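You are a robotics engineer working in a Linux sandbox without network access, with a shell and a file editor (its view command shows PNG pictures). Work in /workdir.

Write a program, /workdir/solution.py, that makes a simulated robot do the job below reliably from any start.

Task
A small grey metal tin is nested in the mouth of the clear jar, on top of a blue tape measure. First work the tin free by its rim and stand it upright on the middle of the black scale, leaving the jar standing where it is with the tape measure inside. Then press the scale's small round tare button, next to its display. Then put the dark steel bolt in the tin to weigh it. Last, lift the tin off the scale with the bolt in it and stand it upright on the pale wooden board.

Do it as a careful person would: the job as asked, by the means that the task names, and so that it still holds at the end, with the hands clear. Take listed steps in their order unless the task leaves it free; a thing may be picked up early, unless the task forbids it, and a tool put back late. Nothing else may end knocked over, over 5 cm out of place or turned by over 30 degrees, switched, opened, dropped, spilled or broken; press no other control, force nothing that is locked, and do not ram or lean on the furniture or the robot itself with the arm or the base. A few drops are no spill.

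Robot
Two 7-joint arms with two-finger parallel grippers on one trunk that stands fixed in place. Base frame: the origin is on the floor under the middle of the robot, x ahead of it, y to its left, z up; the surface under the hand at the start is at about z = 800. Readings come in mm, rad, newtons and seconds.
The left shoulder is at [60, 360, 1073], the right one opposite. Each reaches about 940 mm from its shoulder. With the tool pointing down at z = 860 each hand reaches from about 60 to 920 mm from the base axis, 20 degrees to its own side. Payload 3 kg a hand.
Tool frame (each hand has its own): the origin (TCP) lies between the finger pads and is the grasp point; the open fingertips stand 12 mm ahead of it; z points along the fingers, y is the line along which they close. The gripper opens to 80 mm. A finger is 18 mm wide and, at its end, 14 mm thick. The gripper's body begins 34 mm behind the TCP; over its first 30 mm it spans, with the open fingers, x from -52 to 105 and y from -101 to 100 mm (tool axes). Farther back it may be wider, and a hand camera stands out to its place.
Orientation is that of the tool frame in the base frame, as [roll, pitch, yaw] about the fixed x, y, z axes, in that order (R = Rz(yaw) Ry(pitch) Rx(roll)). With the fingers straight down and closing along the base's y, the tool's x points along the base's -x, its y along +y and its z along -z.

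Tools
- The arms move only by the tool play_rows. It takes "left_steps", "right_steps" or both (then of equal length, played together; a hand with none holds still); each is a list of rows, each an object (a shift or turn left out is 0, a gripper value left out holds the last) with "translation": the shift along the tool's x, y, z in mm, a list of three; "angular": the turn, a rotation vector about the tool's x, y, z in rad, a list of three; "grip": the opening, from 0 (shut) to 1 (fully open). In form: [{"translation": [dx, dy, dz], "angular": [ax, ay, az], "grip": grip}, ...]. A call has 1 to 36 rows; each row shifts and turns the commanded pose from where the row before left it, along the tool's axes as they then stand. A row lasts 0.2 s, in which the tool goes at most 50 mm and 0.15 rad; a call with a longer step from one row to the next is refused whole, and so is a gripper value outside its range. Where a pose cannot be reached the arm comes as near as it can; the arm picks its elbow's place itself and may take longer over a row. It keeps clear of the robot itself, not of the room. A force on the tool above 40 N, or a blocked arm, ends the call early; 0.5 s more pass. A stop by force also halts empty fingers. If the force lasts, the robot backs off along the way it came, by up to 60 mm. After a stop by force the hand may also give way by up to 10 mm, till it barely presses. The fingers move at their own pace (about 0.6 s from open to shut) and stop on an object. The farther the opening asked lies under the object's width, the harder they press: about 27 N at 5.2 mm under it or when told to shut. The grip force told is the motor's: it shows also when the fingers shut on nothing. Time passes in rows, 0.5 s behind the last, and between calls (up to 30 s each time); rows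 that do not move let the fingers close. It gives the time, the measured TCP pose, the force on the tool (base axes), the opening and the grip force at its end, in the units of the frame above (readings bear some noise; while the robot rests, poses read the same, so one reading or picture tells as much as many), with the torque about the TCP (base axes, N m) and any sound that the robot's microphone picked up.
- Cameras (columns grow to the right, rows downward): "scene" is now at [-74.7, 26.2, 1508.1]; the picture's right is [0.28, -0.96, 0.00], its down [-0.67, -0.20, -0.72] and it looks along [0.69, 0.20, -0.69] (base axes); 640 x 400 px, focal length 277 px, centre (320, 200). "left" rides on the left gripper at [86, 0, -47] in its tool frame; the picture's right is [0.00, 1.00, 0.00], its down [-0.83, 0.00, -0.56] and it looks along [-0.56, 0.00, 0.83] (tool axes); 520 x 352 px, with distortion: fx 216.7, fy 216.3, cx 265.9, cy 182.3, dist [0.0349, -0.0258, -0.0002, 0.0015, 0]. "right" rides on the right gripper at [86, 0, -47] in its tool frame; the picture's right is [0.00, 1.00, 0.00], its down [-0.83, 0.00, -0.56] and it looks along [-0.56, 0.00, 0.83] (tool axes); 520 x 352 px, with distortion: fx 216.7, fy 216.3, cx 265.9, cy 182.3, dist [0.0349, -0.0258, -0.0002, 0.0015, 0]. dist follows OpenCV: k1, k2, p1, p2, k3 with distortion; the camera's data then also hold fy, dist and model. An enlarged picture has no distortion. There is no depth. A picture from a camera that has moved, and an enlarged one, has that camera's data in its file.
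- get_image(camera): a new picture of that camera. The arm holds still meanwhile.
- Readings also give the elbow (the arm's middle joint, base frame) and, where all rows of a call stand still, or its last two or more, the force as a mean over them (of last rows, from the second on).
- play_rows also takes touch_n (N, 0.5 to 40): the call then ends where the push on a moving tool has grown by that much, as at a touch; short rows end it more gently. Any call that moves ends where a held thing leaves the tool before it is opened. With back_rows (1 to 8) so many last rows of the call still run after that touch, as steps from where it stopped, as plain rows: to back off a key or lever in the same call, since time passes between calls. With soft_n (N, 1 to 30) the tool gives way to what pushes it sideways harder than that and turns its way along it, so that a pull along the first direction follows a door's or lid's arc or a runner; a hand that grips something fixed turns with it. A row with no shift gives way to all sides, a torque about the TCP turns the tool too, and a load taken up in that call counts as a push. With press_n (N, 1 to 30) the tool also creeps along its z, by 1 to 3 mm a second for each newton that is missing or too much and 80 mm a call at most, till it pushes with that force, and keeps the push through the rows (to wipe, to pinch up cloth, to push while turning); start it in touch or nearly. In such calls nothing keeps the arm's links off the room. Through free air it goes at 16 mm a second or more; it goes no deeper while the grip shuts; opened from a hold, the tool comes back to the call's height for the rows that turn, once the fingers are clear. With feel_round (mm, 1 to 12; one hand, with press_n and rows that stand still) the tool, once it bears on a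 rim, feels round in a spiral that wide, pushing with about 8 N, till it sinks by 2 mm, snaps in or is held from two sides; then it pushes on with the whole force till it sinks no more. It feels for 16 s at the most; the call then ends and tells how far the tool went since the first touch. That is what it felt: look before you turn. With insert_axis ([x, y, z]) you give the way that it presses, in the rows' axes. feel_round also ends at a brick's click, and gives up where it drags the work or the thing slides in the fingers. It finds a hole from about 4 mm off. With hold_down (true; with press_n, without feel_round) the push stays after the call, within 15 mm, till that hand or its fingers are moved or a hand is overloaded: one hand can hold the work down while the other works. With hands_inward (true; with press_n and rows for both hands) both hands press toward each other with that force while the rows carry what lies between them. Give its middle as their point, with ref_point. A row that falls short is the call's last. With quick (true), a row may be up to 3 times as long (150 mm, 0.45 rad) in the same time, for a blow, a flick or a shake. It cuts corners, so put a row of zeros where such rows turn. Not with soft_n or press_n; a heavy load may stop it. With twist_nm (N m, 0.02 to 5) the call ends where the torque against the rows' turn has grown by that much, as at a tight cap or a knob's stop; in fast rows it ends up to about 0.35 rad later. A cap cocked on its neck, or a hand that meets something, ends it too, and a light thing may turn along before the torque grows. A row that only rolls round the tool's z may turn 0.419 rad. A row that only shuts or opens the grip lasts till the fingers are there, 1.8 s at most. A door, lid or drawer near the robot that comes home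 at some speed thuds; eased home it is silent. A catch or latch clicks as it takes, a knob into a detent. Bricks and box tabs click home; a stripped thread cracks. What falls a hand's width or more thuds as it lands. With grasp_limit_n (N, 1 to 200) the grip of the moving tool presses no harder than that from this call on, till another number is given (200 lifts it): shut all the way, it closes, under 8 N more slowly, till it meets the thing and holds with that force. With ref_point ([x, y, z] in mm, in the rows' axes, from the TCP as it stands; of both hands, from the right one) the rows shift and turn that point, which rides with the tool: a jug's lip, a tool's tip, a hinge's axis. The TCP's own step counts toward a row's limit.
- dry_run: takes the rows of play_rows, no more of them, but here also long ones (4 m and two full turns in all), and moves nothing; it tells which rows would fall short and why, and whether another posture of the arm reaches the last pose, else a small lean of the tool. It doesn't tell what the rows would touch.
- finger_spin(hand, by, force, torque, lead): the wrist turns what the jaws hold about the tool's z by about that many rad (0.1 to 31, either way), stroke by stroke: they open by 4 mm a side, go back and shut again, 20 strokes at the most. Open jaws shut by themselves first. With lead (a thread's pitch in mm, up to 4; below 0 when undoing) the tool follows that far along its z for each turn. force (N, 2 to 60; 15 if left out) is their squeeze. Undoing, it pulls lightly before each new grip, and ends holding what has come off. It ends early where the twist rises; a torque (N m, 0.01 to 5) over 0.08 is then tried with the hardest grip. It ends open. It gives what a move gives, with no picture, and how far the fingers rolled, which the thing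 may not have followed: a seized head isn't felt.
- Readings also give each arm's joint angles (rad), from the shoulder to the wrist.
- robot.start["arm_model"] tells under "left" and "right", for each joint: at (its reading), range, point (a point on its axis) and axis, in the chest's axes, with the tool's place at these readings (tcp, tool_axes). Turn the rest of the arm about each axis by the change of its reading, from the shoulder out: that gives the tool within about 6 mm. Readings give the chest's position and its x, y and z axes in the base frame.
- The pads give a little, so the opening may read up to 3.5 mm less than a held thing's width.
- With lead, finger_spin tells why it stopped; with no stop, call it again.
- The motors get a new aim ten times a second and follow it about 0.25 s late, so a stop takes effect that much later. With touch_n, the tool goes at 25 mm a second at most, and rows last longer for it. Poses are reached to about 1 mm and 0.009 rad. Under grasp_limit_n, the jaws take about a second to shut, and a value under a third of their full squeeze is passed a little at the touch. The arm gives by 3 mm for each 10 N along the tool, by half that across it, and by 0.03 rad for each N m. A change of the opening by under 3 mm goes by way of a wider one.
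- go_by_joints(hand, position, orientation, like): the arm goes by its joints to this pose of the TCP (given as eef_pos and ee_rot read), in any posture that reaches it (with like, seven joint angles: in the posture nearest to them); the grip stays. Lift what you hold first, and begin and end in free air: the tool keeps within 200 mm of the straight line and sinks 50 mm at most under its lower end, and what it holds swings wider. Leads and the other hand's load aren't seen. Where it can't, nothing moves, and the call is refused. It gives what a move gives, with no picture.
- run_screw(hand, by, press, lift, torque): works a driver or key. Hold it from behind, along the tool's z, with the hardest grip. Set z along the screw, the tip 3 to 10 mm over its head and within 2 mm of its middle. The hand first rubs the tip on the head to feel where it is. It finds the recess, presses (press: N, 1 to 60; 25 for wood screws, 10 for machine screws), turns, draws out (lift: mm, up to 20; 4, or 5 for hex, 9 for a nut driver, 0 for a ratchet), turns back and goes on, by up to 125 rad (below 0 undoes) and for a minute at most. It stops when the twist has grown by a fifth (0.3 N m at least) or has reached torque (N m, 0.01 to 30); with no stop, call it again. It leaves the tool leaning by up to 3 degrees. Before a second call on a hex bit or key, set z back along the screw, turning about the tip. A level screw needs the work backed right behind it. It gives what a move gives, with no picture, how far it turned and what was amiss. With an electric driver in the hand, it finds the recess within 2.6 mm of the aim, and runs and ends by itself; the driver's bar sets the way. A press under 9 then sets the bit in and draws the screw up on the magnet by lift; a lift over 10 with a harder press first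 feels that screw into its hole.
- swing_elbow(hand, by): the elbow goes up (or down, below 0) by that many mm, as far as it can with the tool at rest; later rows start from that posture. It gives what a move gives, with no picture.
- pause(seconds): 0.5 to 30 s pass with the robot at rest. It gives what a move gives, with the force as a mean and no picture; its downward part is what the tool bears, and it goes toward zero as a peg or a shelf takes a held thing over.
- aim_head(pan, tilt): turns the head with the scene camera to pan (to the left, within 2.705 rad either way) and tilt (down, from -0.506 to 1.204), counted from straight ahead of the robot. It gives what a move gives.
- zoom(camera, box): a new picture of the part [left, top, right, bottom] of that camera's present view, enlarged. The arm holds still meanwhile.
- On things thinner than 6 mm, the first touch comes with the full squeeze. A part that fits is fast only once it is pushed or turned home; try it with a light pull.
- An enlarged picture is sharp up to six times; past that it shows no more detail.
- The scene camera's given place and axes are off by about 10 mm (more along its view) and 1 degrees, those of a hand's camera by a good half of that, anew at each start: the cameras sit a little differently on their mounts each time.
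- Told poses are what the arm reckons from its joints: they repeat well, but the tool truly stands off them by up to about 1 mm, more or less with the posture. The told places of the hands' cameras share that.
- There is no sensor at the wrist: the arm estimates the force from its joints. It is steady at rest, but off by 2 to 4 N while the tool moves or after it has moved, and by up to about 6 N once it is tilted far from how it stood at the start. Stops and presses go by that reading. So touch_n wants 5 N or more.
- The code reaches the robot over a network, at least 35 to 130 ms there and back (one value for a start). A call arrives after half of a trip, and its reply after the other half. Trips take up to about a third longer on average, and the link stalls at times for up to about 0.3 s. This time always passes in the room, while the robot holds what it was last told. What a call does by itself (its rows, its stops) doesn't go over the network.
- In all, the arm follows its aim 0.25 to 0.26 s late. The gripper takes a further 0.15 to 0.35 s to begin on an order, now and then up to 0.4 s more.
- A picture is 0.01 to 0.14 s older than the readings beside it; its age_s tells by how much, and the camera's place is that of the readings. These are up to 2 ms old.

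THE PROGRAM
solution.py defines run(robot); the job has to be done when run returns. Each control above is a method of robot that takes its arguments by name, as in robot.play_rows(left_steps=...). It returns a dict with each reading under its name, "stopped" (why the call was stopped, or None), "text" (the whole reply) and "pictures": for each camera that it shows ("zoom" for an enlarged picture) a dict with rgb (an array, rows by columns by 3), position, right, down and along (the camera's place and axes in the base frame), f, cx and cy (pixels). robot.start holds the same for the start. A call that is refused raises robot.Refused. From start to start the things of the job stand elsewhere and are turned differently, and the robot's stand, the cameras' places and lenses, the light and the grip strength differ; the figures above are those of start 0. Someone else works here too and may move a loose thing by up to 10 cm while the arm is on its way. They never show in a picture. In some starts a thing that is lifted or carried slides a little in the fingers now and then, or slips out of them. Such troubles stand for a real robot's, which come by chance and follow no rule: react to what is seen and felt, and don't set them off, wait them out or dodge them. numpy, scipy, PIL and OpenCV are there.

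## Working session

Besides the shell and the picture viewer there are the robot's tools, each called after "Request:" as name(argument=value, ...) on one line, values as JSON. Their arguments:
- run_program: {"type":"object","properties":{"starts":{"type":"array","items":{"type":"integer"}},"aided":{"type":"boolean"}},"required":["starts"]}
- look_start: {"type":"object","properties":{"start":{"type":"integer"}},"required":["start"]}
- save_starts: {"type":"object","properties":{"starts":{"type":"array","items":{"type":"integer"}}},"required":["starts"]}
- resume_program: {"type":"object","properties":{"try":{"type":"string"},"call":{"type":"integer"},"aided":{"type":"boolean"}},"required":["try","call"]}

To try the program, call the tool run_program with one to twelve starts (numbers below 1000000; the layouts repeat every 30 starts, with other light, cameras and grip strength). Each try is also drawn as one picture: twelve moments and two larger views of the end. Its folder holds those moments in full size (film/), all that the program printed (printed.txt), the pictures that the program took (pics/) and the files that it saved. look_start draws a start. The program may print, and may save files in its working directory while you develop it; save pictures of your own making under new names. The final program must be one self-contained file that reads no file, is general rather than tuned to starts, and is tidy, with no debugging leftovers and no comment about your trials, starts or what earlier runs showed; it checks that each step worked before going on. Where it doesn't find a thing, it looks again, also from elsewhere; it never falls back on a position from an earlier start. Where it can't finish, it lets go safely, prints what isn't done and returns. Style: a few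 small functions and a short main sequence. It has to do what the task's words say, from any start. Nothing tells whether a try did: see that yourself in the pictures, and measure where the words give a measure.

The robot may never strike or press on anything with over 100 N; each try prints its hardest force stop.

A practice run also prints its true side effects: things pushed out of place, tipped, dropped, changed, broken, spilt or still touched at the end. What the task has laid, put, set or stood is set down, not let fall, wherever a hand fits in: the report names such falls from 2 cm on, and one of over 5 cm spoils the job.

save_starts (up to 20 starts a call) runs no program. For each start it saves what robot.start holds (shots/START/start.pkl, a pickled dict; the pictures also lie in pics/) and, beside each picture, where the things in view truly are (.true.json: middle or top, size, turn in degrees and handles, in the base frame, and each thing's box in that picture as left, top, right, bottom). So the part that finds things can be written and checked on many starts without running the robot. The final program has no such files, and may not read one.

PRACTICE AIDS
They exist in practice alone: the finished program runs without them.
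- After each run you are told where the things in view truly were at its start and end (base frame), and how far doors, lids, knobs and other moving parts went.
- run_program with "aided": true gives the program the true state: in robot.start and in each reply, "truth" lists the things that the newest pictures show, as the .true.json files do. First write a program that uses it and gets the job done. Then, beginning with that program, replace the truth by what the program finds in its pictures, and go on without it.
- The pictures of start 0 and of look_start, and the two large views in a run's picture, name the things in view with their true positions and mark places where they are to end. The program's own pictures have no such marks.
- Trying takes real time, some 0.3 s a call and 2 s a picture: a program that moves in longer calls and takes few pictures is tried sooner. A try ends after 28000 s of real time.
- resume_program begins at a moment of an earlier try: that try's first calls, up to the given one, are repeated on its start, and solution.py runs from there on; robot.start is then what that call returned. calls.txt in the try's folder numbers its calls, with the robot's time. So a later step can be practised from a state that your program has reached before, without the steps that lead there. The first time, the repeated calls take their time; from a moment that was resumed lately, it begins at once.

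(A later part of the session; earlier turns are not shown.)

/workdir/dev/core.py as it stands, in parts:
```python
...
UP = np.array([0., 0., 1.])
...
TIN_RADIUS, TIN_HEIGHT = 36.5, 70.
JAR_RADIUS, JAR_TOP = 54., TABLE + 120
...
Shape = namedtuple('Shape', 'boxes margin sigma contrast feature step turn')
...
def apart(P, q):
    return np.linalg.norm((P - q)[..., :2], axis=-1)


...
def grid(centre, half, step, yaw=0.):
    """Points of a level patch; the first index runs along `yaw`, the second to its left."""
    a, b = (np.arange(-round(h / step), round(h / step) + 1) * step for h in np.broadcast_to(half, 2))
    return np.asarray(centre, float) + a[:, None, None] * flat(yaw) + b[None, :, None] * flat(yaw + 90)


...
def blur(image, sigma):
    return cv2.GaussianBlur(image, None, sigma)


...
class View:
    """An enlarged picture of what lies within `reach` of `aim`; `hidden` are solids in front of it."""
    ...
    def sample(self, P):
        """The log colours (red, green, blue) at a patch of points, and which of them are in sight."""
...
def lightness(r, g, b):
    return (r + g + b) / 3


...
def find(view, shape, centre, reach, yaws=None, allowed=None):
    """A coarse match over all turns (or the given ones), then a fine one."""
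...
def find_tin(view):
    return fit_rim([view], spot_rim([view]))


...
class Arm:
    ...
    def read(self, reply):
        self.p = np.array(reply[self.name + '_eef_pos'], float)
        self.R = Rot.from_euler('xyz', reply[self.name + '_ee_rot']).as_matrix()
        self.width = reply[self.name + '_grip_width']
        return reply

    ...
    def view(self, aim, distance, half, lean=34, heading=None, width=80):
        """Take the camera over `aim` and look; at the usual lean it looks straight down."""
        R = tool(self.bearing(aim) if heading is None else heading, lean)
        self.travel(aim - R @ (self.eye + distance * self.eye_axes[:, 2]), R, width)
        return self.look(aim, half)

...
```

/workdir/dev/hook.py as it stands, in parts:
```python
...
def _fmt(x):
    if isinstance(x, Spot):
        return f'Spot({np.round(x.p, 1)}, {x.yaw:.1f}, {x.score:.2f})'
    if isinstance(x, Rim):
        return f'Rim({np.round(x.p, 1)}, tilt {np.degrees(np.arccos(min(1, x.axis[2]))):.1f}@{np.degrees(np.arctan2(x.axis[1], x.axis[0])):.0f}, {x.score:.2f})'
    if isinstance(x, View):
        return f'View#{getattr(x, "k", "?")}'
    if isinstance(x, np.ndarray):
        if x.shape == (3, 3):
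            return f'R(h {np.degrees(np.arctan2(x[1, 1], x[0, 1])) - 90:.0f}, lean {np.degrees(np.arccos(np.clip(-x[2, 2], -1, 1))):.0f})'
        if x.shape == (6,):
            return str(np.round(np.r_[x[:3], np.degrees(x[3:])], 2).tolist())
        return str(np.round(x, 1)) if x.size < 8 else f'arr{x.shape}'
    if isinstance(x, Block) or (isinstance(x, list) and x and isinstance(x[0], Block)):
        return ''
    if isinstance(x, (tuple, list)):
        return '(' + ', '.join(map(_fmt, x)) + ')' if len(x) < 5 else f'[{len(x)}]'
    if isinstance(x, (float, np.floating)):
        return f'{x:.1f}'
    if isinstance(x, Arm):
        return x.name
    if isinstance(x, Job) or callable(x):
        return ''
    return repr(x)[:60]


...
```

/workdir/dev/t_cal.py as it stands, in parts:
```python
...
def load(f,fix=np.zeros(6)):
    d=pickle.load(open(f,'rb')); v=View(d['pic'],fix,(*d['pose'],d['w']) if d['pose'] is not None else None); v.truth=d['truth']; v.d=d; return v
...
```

```bash
cd /workdir; cat > dev/summ.py <<'EOF'
import sys,re,glob,os
import numpy as np
for d in sorted(sum([glob.glob(f'/workdir/runs/{a}_start*') for a in sys.argv[1:]],[]), key=lambda s:(s.split('_start')[0],int(s.split('start')[-1]))):
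    if not os.path.exists(d+'/log.txt'): continue
    L=open(d+'/log.txt').read().split('\n')
    out=[]
    for i,l in enumerate(L):
        if '> let_go right' in l:
            exp=float(l.split()[-1]) if l.split()[-1][0].isdigit() else 0
            ws=[re.search(r' w ([\d.]+)',x).group(1) for x in L[max(0,i-9):i] if ' w ' in x][-3:]
            j=next(k for k in range(i,len(L)) if '= feel' in L[k])
            z=float(re.search(r'\[([^\]]*)\] R',L[j-1]).group(1).split()[2])
            out.append(f'tin dz{z-exp:+.0f} w{"/".join(ws)}')
        if '> pinch_bolt' in l: out.append('pb')
        if '< pinch_tin' in l and 'False' in l: out.append('PINCHFAIL')
        if '< lower_bolt' in l:
            out.append('lb' if 'True' in l else 'LBFAIL')
        if 'STOP' in l and 'touch' not in l: out.append('STOP:'+l.split('STOP')[1][:70])
        if 'SOUND' in l: out.append(l[l.index('SOUND'):][:80])
        if 'read_zero' in l and '=' in l: out.append('z:'+l.split('->')[1].split()[0].replace('np.','')[0])
    lw=[float(re.search(r' w ([\d.]+)',x).group(1)) for x in L if ' . l ' in x]
    pr=open(d+'/printed.txt').read().strip().split('\n')
    print(os.path.basename(d), ' '.join(out), '|', pr[-2][:100] if len(pr)>1 else pr, pr[-1])
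EOF
python3 dev/summ.py 010 011; sed -i 's/np.degrees(np.arctan2(x\[1, 1\], x\[0, 1\])) - 90/np.degrees(np.arctan2(x[0, 1], -x[1, 1]))/' dev/hook.py; python3 - <<'EOF'
import pickle,json,glob
import numpy as np
for s in range(30):
    T=json.load(open(glob.glob(f'/workdir/shots/{s}/pics/*scene*.true.json')[0])) if glob.glob(f'/workdir/shots/{s}/pics/*scene*.true.json') else None
    if s==0: print(glob.glob(f'/workdir/shots/{s}/*'), glob.glob(f'/workdir/shots/{s}/pics/*')); print(str(T)[:900])
EOF
```

```text
010_start1 pb pb tin dz+3 w4.7/4.7/4.4 z:T lb z:F tin dz+1 w4.9/4.9/4.9 | Done. time 203.5 calls 108 views 29
011_start13 pb pb tin dz+3 w4.6/4.6/4.6 z:T lb z:F tin dz+3 w4.8/4.8/4.8 | Done. time 207.6 calls 109 views 29
011_start14 pb pb tin dz+1 w4.6/4.4/4.2 z:T lb z:F tin dz+1 w4.8/4.8/4.8 | Done. time 203.3 calls 108 views 29
011_start15 pb pb tin dz+2 w4.8/4.8/4.8 z:T lb z:F tin dz+1 w4.8/4.8/4.8 | Done. time 202.2 calls 107 views 29
011_start16 pb pb tin dz+3 w4.7/4.7/4.7 z:T lb z:F tin dz+2 w5.0/4.7/4.7 | Done. time 208.1 calls 109 views 29
011_start17 pb pb tin dz+4 w4.5/4.5/4.5 z:T lb z:F tin dz+4 w4.8/4.8/4.8 | Done. time 209.6 calls 109 views 29
011_start18 pb pb tin dz+1 w4.6/4.6/4.6 z:T lb z:F tin dz+1 w4.6/4.6/4.3 | Done. time 204.0 calls 108 views 29
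011_start19 pb tin dz+2 w4.5/4.3/4.3 z:T lb z:F tin dz+20 w4.5/3.6/3.4 | Done. time 191.9 calls 95 views 27
011_start20 pb pb tin dz+2 w4.8/4.8/4.4 z:T lb z:F tin dz+2 w4.8/4.8/4.8 | Done. time 214.2 calls 109 views 29
011_start21 pb pb pb pb pb tin dz+4 w4.8/4.8/4.8 z:T lb z:F tin dz+3 w4.9/4.9/4.9 | Done. time 260.5 calls 145 views 33
011_start22 pb pb tin dz+2 w4.8/4.8/4.8 z:T lb z:F tin dz+3 w4.8/4.8/4.8 | Done. time 208.8 calls 109 views 29
011_start23 pb pb tin dz+2 w4.6/4.6/4.6 z:T lb z:F tin dz+2 w5.0/5.0/5.0 | Done. time 204.4 calls 110 views 29
011_start25  | Not done: picking up the bolt, standing the tin on the scale, taring the scale, weighing the bolt in time 35.6 calls 16 views 10
['/workdir/shots/0/start.pkl', '/workdir/shots/0/pics'] ['/workdir/shots/0/pics/000_scene.png', '/workdir/shots/0/pics/000_left.json', '/workdir/shots/0/pics/000_left.png', '/workdir/shots/0/pics/000_scene.json', '/workdir/shots/0/pics/000_scene.true.json', '/workdir/shots/0/pics/000_right.true.json', '/workdir/shots/0/pics/000_right.png', '/workdir/shots/0/pics/000_left.true.json', '/workdir/shots/0/pics/000_right.json']
{'time_s': 0.0, 'things': [{'name': 'small tin', 'centre': [809.0, -126.0, 906.0], 'size': [74.0, 74.0, 70.0], 'yaw': -90.0, 'tilt': 7, 'foot_top_z': [865.0, 946.0], 'box': [420, 152, 444, 180]}, {'name': 'kitchen scale pan', 'top': [668.0, 160.0, 818.0], 'size': [146.0, 140.0], 'yaw': -90.0}, {'name': 'kitchen scale tare button', 'centre': [564.0, 105.0, 819.0], 'handles': [[564.0, 105.0, 821.0]], 'moves': 'slides', 'axis': [0.0, 0.0, -1.0], 'now': -0.0, 'shut_open': [0.0, 2.0]}, {'name': 'bolt', 'centre': [856.0, 78.0, 806.0], 'size': [16.0, 50.0, 14.0], 'yaw': 173.0, 'tilt': 4, 'foot_top_z': [797.0, 814.0]}, {'name': 'cage base board', 'centre': [608.0, -81.0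, 807.0], 'size': [240.0, 140.0, 15.0], 'yaw': 85.0, 'tilt': 0, 'foot_top_z': [800.0, 815.0], 'box': [370, 200, 450, 250]}, {'name': 'kitchen scale', 'centre': [650.0, 160.0, 809.0], 'size': [170.0, 220.0, 18.0], 'yaw': -90.0, 'ti
```

```bash
cd /workdir; sed -n "/move_tin   'board'/,\$p" runs/011_start19/log.txt | cut -c1-170; cat dev/dump.py; ls runs/011_start19 | head -50 | tr '\n' ' '
```

```text
  71  149.0 > move_tin   'board' [7]
  71  149.0   > see_board 
  72  153.8     . r 21  [ 655.3 -265.5 1056. ] R(h -171, lean 34) w 79.9 F [-2. -0. -1.] 
  73  153.8     = find_board View#21 -> Spot([ 709.3 -289.3  815. ], 83.2, 0.91) [0.6s]
  73  153.8   < see_board  -> [ 709.3 -289.3  815. ] 
  73  153.8   > see_tin  [719.6 160.9 889.7]
  74  157.7     . r 13  [ 686.1  133.9 1003.5] R(h -142, lean 34) w 79.9 F [-1.  0. -1.] 
  75  157.7     = spot_rim (View#22) -> Rim([719.6 158.9 885. ], tilt 0.0@0, 0.77) [0.1s]
  75  157.7     = fit_rim (View#22) Rim([719.6 158.9 885. ], tilt 0.0@0, 0.77) -> Rim([718.  161.3 889.8], tilt 1.4@-170, 1.00) [0.0s]
  75  157.7   < see_tin  -> View#22 
  75  157.7   > pinch_tin  View#22
  76  157.7     = choose right 'the tin' [10] 40  -> ([740.7 132.7 876.8], R(h -142, lean 26)) [0.0s]
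  77  160.3     . r 5  [740.5 132.3 931.1] R(h -141, lean 26) w 40.0 F [-2. -0. -0.] 
  78  160.3     = fit_rim (View#22, View#23) Rim([718.  161.3 889.8], tilt 1.4@-170, 1.00) -> Rim([718.2 161.4 890.1], tilt 0.5@50, 0.99) [0.0s]
  79  160.3     = choose right 'the tin' [10] 40  -> ([740.8 132.8 877.1], R(h -142, lean 26)) [0.0s]
  80  161.6     . r 2  [741.  133.1 909.9] R(h -142, lean 26) w 40.0 F [-0. -1. -1.] 
  81  166.4     . r 21 {'touch_n': 7} [740.7 132.8 876.2] R(h -142, lean 26) w 40.0 F [-1. -2.  0.] 
  81  166.4     = feel right [740.8 132.8 877.1] 7 877.1 -> False [0.0s]
  82  167.6     . r 1  [740.7 132.8 876.5] R(h -142, lean 26) w 4.5 F [-0. -0.  0.] 
  83  169.2     . r 5  [740.7 132.2 901.7] R(h -142, lean 26) w 3.6 F [ 0.  0. -1.] 
  83  169.2   < pinch_tin  -> True 
  83  169.2   > stand_tin  [ 709.3 -289.3  815. ] Spot([ 709.3 -289.3  815. ], 83.2, 0.91) [7]
  84  169.2     = choose right 'stand the tin' [5] 24  -> ([ 713.5 -325.4  871.5], R(h -174, lean 26)) [0.0s]
  85  174.3     . r 22  [ 714.7 -325.2  900.5] R(h -173, lean 26) w 3.4 F [-2.  1. -3.] 
  86  174.3     support Spot([ 710.7 -289.3  815. ], 83.2, 0.67) Spot([ 710.7 -289.3  815. ], 83.2, 0.67)
  86  174.3     > let_go right 871.5
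  87  177.7       . r 36 {'touch_n': 6} [ 715.  -325.9  892.2] R(h -173, lean 26) w 3.2 F [-1. -0. -1.] STOP row 9 (right hand): touch; the commanded pose now lies on the
  88  179.3       . r 36 {'touch_n': 6} [ 714.5 -325.6  891.3] R(h -173, lean 26) w 3.2 F [-1. -0. -0.] STOP row 5 (right hand): touch; the commanded pose now lies on the
  88  179.3       = feel right [ 714.7 -325.2  800. ] 6 871.5 -> True [0.0s]
  89  180.5       . r 1  [ 714.5 -325.6  891.2] R(h -173, lean 26) w 24.3 F [-1.  0. -1.] 
  90  182.1       . r 4  [ 714.5 -325.4  941.2] R(h -173, lean 26) w 24.3 F [-1. -0. -2.] 
  90  182.1   < stand_tin  -> [ 710.1 -289.4  893.7] 
  90  182.1   > see_board 
  91  184.5     . r 6  [ 666.  -293.4 1057. ] R(h -174, lean 34) w 79.7 F [-0. -2. -1.] 
  92  184.5     = find_board View#25 -> Spot([ 709.3 -289.3  815. ], 83.2, 0.88) [0.5s]
  92  184.5   < see_board  -> [ 709.3 -289.3  815. ] 
  92  184.5   > see_tin  [ 710.1 -289.4  885. ]
  93  186.6     . r 4  [ 666.1 -293.6  996.9] R(h -174, lean 34) w 79.7 F [-2.  0. -1.] 
  94  186.6     = spot_rim (View#26) -> Rim([ 714.1 -289.4  880. ], tilt 0.0@0, 0.87) [0.1s]
  94  186.6     = fit_rim (View#26) Rim([ 714.1 -289.4  880. ], tilt 0.0@0, 0.87) -> Rim([ 713.4 -288.2  891.4], tilt 12.4@113, 0.98) [0.0s]
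  94  186.6   < see_tin  -> View#26 
  94  186.6 > withdraw 
  94  186.6   > park right
  95  191.9     . r 22  [ 480.  -420.1 1119.2] R(h 90, lean 0) w 79.7 F [-0. -0. -0.] 
import sys,pickle,cv2,numpy as np
out=sys.argv[1]; cols=int(sys.argv[2]); fs=sys.argv[3:]
ims=[]
W=int(1560/cols); H=int(W*353/520)
for f in fs:
    d=pickle.load(open(f,'rb')); i=np.ascontiguousarray(d['pic']['rgb'][:,:,::-1])
    i=cv2.resize(i,(W,int(W*i.shape[0]/i.shape[1])),interpolation=cv2.INTER_AREA)
    c=np.zeros((H,W,3),np.uint8); h=min(H,i.shape[0]); c[:h]=i[:h]
    cv2.putText(c,'/'.join(f.split('/')[-2:])[4:-4],(3,14),0,0.45,(0,255,255),1); ims.append(c)
while len(ims)%cols: ims.append(np.zeros_like(ims[0]))
cv2.imwrite(out,np.vstack([np.hstack(ims[i:i+cols]) for i in range(0,len(ims),cols)]))
calls.txt film film.png log.txt pics printed.txt solution.py view000.pkl view001.pkl view002.pkl view003.pkl view004.pkl view005.pkl view006.pkl view007.pkl view008.pkl view009.pkl view010.pkl view011.pkl view012.pkl view013.pkl view014.pkl view015.pkl view016.pkl view017.pkl view018.pkl view019.pkl view020.pkl view021.pkl view022.pkl view023.pkl view024.pkl view025.pkl view026.pkl 
```

```bash
cd /workdir; for s in 13 14 15 16 17 18 19 20 21 22 23 25; do echo -n "$s: "; grep find_bolt runs/011_start$s/log.txt | head -2 | sed -E 's/.*Spot(\(.*\)) .*/\1/' | tr '\n' ' '; python3 -c "
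import json;T=json.load(open('/workdir/shots/$s/pics/000_scene.true.json'));print([(t['centre'],t['yaw']) for t in T['things'] if t['name']=='bolt'])"; done; cat dev/kin.py | head -60
```

```text
13: ([899.8 152.6 805. ], 296.0, 0.78) ([898.6 153.8 805. ], 294.0, 0.82) [([899.0, 153.0, 806.0], -156.0)]
14: ([827.2 122.  805. ], 70.0, 0.73) ([826.  121.4 805. ], 72.0, 0.80) [([827.0, 122.0, 806.0], -20.0)]
15: ([719.2  35.6 805. ], 4.0, 0.71) ([718.6  35.6 805. ], 4.0, 0.73) [([720.0, 36.0, 806.0], -86.0)]
16: ([773.2 107.6 805. ], 86.0, 0.87) ([772.  107.6 805. ], 86.0, 0.89) [([772.0, 107.0, 806.0], -4.0)]
17: ([863.2 200.6 805. ], 120.0, 0.79) ([861.4 201.8 805. ], 122.0, 0.75) [([862.0, 200.0, 806.0], 31.0)]
18: ([913.6 233.  805. ], 78.0, 0.82) ([912.4 228.8 805. ], 80.0, 0.84) [([911.0, 229.0, 806.0], -11.0)]
19: ([857.2  75.8 805. ], 4.0, 0.82) ([854.8  76.4 805. ], 6.0, 0.83) [([856.0, 76.0, 806.0], -85.0)]
20: ([805.6  86.6 805. ], 284.0, 0.80) ([805.   87.8 805. ], 282.0, 0.70) [([805.0, 88.0, 806.0], -166.0)]
21: ([809.8 248.6 805. ], 124.0, 0.79) ([809.2 245.6 805. ], 126.0, 0.86) [([809.0, 246.0, 806.0], 35.0)]
22: ([797.2 143.6 805. ], 256.0, 0.80) ([796. 143. 805.], 256.0, 0.83) [([796.0, 143.0, 806.0], 166.0)]
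23: ([850.    7.4 805. ], 244.0, 0.82) ([848.8  10.4 805. ], 242.0, 0.79) [([849.0, 9.0, 806.0], 153.0)]
25: ([751.6 -19.6 805. ], 312.0, 0.78) [([751.0, -19.0, 806.0], -136.0)]
import numpy as np, pickle
from scipy.spatial.transform import Rotation as Rot
from scipy.optimize import least_squares
d=pickle.load(open('/workdir/shots/0/start.pkl','rb'))
M=d['arm_model']; CH=np.array(d['chest position'])
def fk(h,q):
    m=M[h]; R=np.eye(3); t=np.zeros(3); pts=[]
    for a,p,q0,qi in zip(m['axis'],m['point'],m['at'],q):
        a=np.array(a);p=np.array(p)
        pts.append(R@p+t+CH)
        Ri=Rot.from_rotvec(a/np.linalg.norm(a)*(qi-q0)).as_matrix()
        t=t+R@(p-Ri@p); R=R@Ri
    return R@np.array(m['tcp'])+t+CH, R@np.array(m['tool_axes']).T, np.array(pts)
def ik(h,p,R,q0=None):
    m=M[h]; q0=np.array(m['at'] if q0 is None else q0); lo,hi=np.array(m['range']).T
    def res(q):
        P,Q,_=fk(h,q)
        return np.r_[P-p,200*Rot.from_matrix(Q@R.T).as_rotvec(),0.3*(q-q0)]
    r=least_squares(res,np.clip(q0,lo+.06,hi-.06),bounds=(lo+.05,hi-.05))
    return r.x,np.linalg.norm(r.fun[:6])
def ori(yaw,tilt=0,roll=0):
    return Rot.from_euler('ZYX',[yaw,-tilt,roll],degrees=True).as_matrix()@np.diag([-1.,1,-1])
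if __name__=='__main__':
    np.set_printoptions(precision=2,suppress=True)
    print(ori(0,30))
    for h,p in [('right',(860,-130,930)),('right',(860,-80,930)),('right',(718,210,875)),('right',(668,210,875)),('left',(900,100,812)),('left',(860,0,812)),('left',(718,110,860)),('left',(860,-130,880)),('right',(540,-300,875))]:
        sh=np.array([60,360 if h=='left' else -360]); az=np.degrees(np.arctan2(p[1]-sh[1],p[0]-sh[0]))
        for tilt in (0,15,25,35,45):
            q,e=ik(h,np.array(p),ori(az,tilt))
            print(h,p,round(az),tilt,round(e,1),q)
```

```bash
cd /workdir; cat > dev/dv.py <<'EOF'
import sys,pickle,cv2,numpy as np
out=sys.argv[1]; cols=int(sys.argv[2]); fs=sys.argv[3:]
ims=[]
W=int(1500/cols); H=int(W*353/520)
for f in fs:
    if ':' in f:
        r,k=f.split(':'); f=f'/workdir/runs/{r}/view{int(k):03d}.pkl'
    a,k=pickle.load(open(f,'rb')); i=np.ascontiguousarray(a[0]['rgb'][:,:,::-1])
    i=cv2.resize(i,(W,int(W*i.shape[0]/i.shape[1])),interpolation=cv2.INTER_AREA)
    c=np.zeros((H,W,3),np.uint8); h=min(H,i.shape[0]); c[:h]=i[:h]
    cv2.putText(c,'/'.join(f.split('/')[-2:])[:-4],(3,14),0,0.45,(0,255,255),1); ims.append(c)
while len(ims)%cols: ims.append(np.zeros_like(ims[0]))
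cv2.imwrite(out,np.vstack([np.hstack(ims[i:i+cols]) for i in range(0,len(ims),cols)]))
EOF
python3 dev/dv.py viz/m.png 4 011_start13:{18,24,26,28} 011_start14:{18,24,26,28} 011_start16:{18,24,26,28} 011_start19:{16,22,24,26}
```

```text
(no output)
```

View /workdir/viz/m.png

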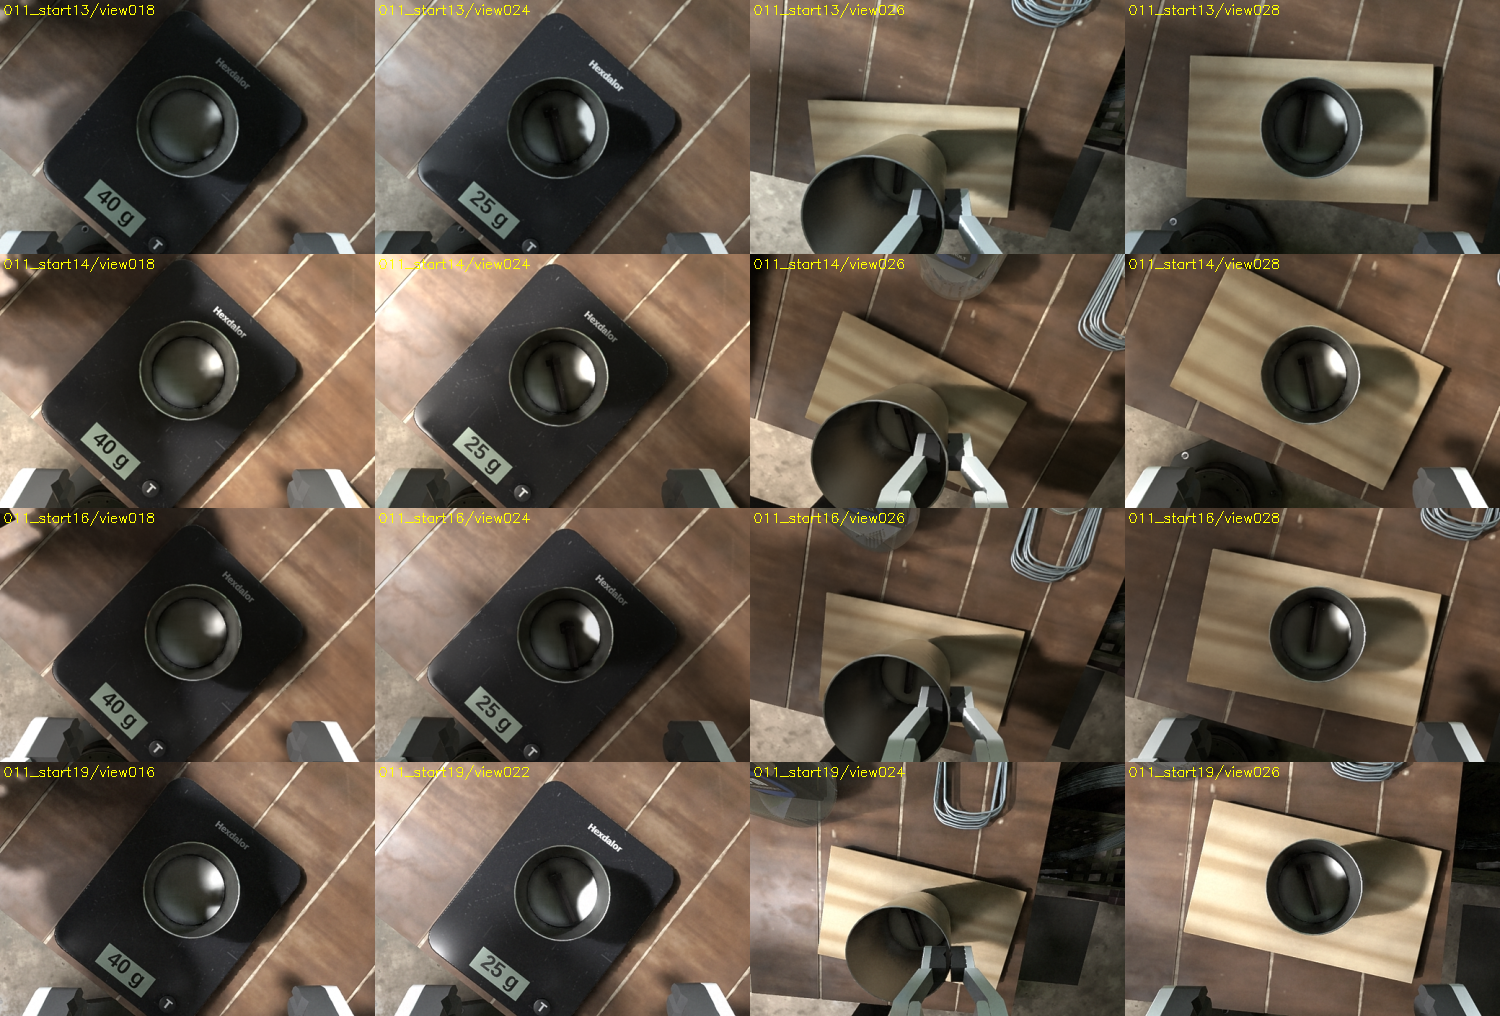

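```bash
cd /workdir; cat > dev/t8.py <<'EOF'
import sys,pickle,glob,re
sys.path.insert(0,'/workdir/dev')
from core import *
def LV(run,k):
    a,kw=pickle.load(open(f'/workdir/runs/{run}/view{k:03d}.pkl','rb')); return View(*a,**kw)
def darkness(r,g,b): return -lightness(r,g,b)
if __name__=='__main__':
  for sh in [Shape([(0,40,7.5)],6,8,0.15,darkness,1.5,8), Shape([(0,36,7.5)],5,5,0.15,darkness,1.5,8), Shape([(0,50,7.5),(22,6,15)],6,8,0.15,darkness,1.8,10)]:
    E,F=[],[]
    for d in sorted(glob.glob('/workdir/runs/01[01]_start*')):
        L=open(d+'/log.txt').read()
        for m in re.finditer(r'< see_tin  -> View#(\d+)',L):
            v=LV(d.split('/')[-1],int(m.group(1))); t=find_tin(v)
            if t.p[2]>JAR_TOP: continue
            s=find(v,sh,t.p-(TIN_HEIGHT-7)*UP,18,None,lambda P: apart(P,t.p)<18)
            (F if 'lower_bolt' in L[:m.start()] else E).append(round(s.score,2))
    print(sorted(map(float,E)),'\n',sorted(map(float,F)))
EOF
python3 dev/t8.py
```

```text
[0.35, 0.37, 0.39, 0.42, 0.43, 0.44, 0.46, 0.48, 0.48, 0.49, 0.49, 0.49] 
 [0.42, 0.42, 0.42, 0.43, 0.45, 0.46, 0.47, 0.47, 0.47, 0.48, 0.48, 0.49, 0.5, 0.51, 0.54, 0.55, 0.56, 0.57, 0.57, 0.59, 0.59, 0.59, 0.62, 0.62]
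[0.39, 0.39, 0.42, 0.42, 0.46, 0.48, 0.5, 0.52, 0.56, 0.56, 0.56, 0.58] 
 [0.47, 0.49, 0.51, 0.52, 0.53, 0.53, 0.54, 0.54, 0.54, 0.56, 0.58, 0.59, 0.6, 0.6, 0.61, 0.61, 0.61, 0.63, 0.64, 0.65, 0.66, 0.67, 0.67, 0.71]
[0.41, 0.42, 0.42, 0.42, 0.43, 0.44, 0.46, 0.46, 0.47, 0.48, 0.48, 0.5] 
 [0.44, 0.44, 0.46, 0.47, 0.48, 0.48, 0.48, 0.49, 0.49, 0.49, 0.5, 0.5, 0.51, 0.51, 0.52, 0.52, 0.52, 0.53, 0.53, 0.57, 0.58, 0.58, 0.59, 0.6]
```

```bash
cd /workdir; cat > dev/t9.py <<'EOF'
from t8 import *
def bar(view,tin,side=7,half=13,q=50):
    best=0
    for yaw in range(0,180,8):
        light=cv2.blur(lightness(*view.sample(grid(tin.p-(TIN_HEIGHT-7)*UP,(half,17+side),1,yaw))[0]),(3,3))
        valley=np.minimum(light[:,:-2*side],light[:,2*side:])-light[:,side:-side]
        best=max(best,np.percentile(valley,q,axis=0).max())
    return best
data=[]
for d in sorted(glob.glob('/workdir/runs/01[01]_start*')):
    L=open(d+'/log.txt').read()
    for m in re.finditer(r'< see_tin  -> View#(\d+)',L):
        v=LV(d.split('/')[-1],int(m.group(1))); t=find_tin(v)
        if t.p[2]<JAR_TOP: data.append((v,t,'lower_bolt' in L[:m.start()]))
for kw in [dict(),dict(side=6),dict(side=8),dict(q=25),dict(half=16),dict(half=16,q=30)]:
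    print(kw); 
    for f in (0,1): print(sorted(round(float(bar(v,t,**kw)),2) for v,t,g in data if g==f))
EOF
cd dev; python3 t9.py
```

```text
{}
[0.02, 0.02, 0.02, 0.02, 0.02, 0.03, 0.03, 0.03, 0.04, 0.04, 0.04, 0.04]
[0.27, 0.31, 0.33, 0.37, 0.38, 0.39, 0.39, 0.4, 0.47, 0.48, 0.48, 0.49, 0.52, 0.52, 0.55, 0.6, 0.64, 0.64, 0.65, 0.68, 0.69, 0.7, 0.71, 0.77]
{'side': 6}
[0.02, 0.02, 0.02, 0.02, 0.02, 0.03, 0.03, 0.03, 0.03, 0.03, 0.04, 0.04]
[0.24, 0.28, 0.31, 0.32, 0.32, 0.35, 0.39, 0.4, 0.42, 0.43, 0.45, 0.45, 0.46, 0.54, 0.56, 0.59, 0.61, 0.62, 0.63, 0.64, 0.65, 0.65, 0.69, 0.8]
{'side': 8}
[0.02, 0.03, 0.03, 0.03, 0.03, 0.04, 0.04, 0.04, 0.04, 0.05, 0.05, 0.05]
[0.34, 0.38, 0.4, 0.41, 0.46, 0.48, 0.49, 0.51, 0.53, 0.56, 0.57, 0.58, 0.63, 0.63, 0.68, 0.69, 0.74, 0.75, 0.76, 0.76, 0.77, 0.77, 0.78, 0.86]
{'q': 25}
[0.01, 0.01, 0.01, 0.02, 0.02, 0.02, 0.02, 0.02, 0.02, 0.03, 0.03, 0.03]
[0.24, 0.26, 0.27, 0.31, 0.31, 0.31, 0.32, 0.33, 0.33, 0.34, 0.34, 0.42, 0.44, 0.47, 0.49, 0.51, 0.54, 0.56, 0.56, 0.56, 0.58, 0.61, 0.61, 0.62]
{'half': 16}
[0.02, 0.03, 0.03, 0.03, 0.03, 0.03, 0.04, 0.04, 0.04, 0.04, 0.04, 0.05]
[0.26, 0.28, 0.33, 0.35, 0.36, 0.36, 0.38, 0.4, 0.47, 0.47, 0.48, 0.49, 0.51, 0.52, 0.55, 0.6, 0.64, 0.64, 0.65, 0.66, 0.67, 0.7, 0.71, 0.77]
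{'half': 16, 'q': 30}
[0.01, 0.01, 0.02, 0.02, 0.02, 0.02, 0.03, 0.03, 0.03, 0.03, 0.03, 0.03]
[0.24, 0.26, 0.26, 0.27, 0.29, 0.31, 0.31, 0.33, 0.33, 0.34, 0.34, 0.42, 0.44, 0.47, 0.49, 0.51, 0.52, 0.56, 0.56, 0.57, 0.61, 0.61, 0.62, 0.64]
```

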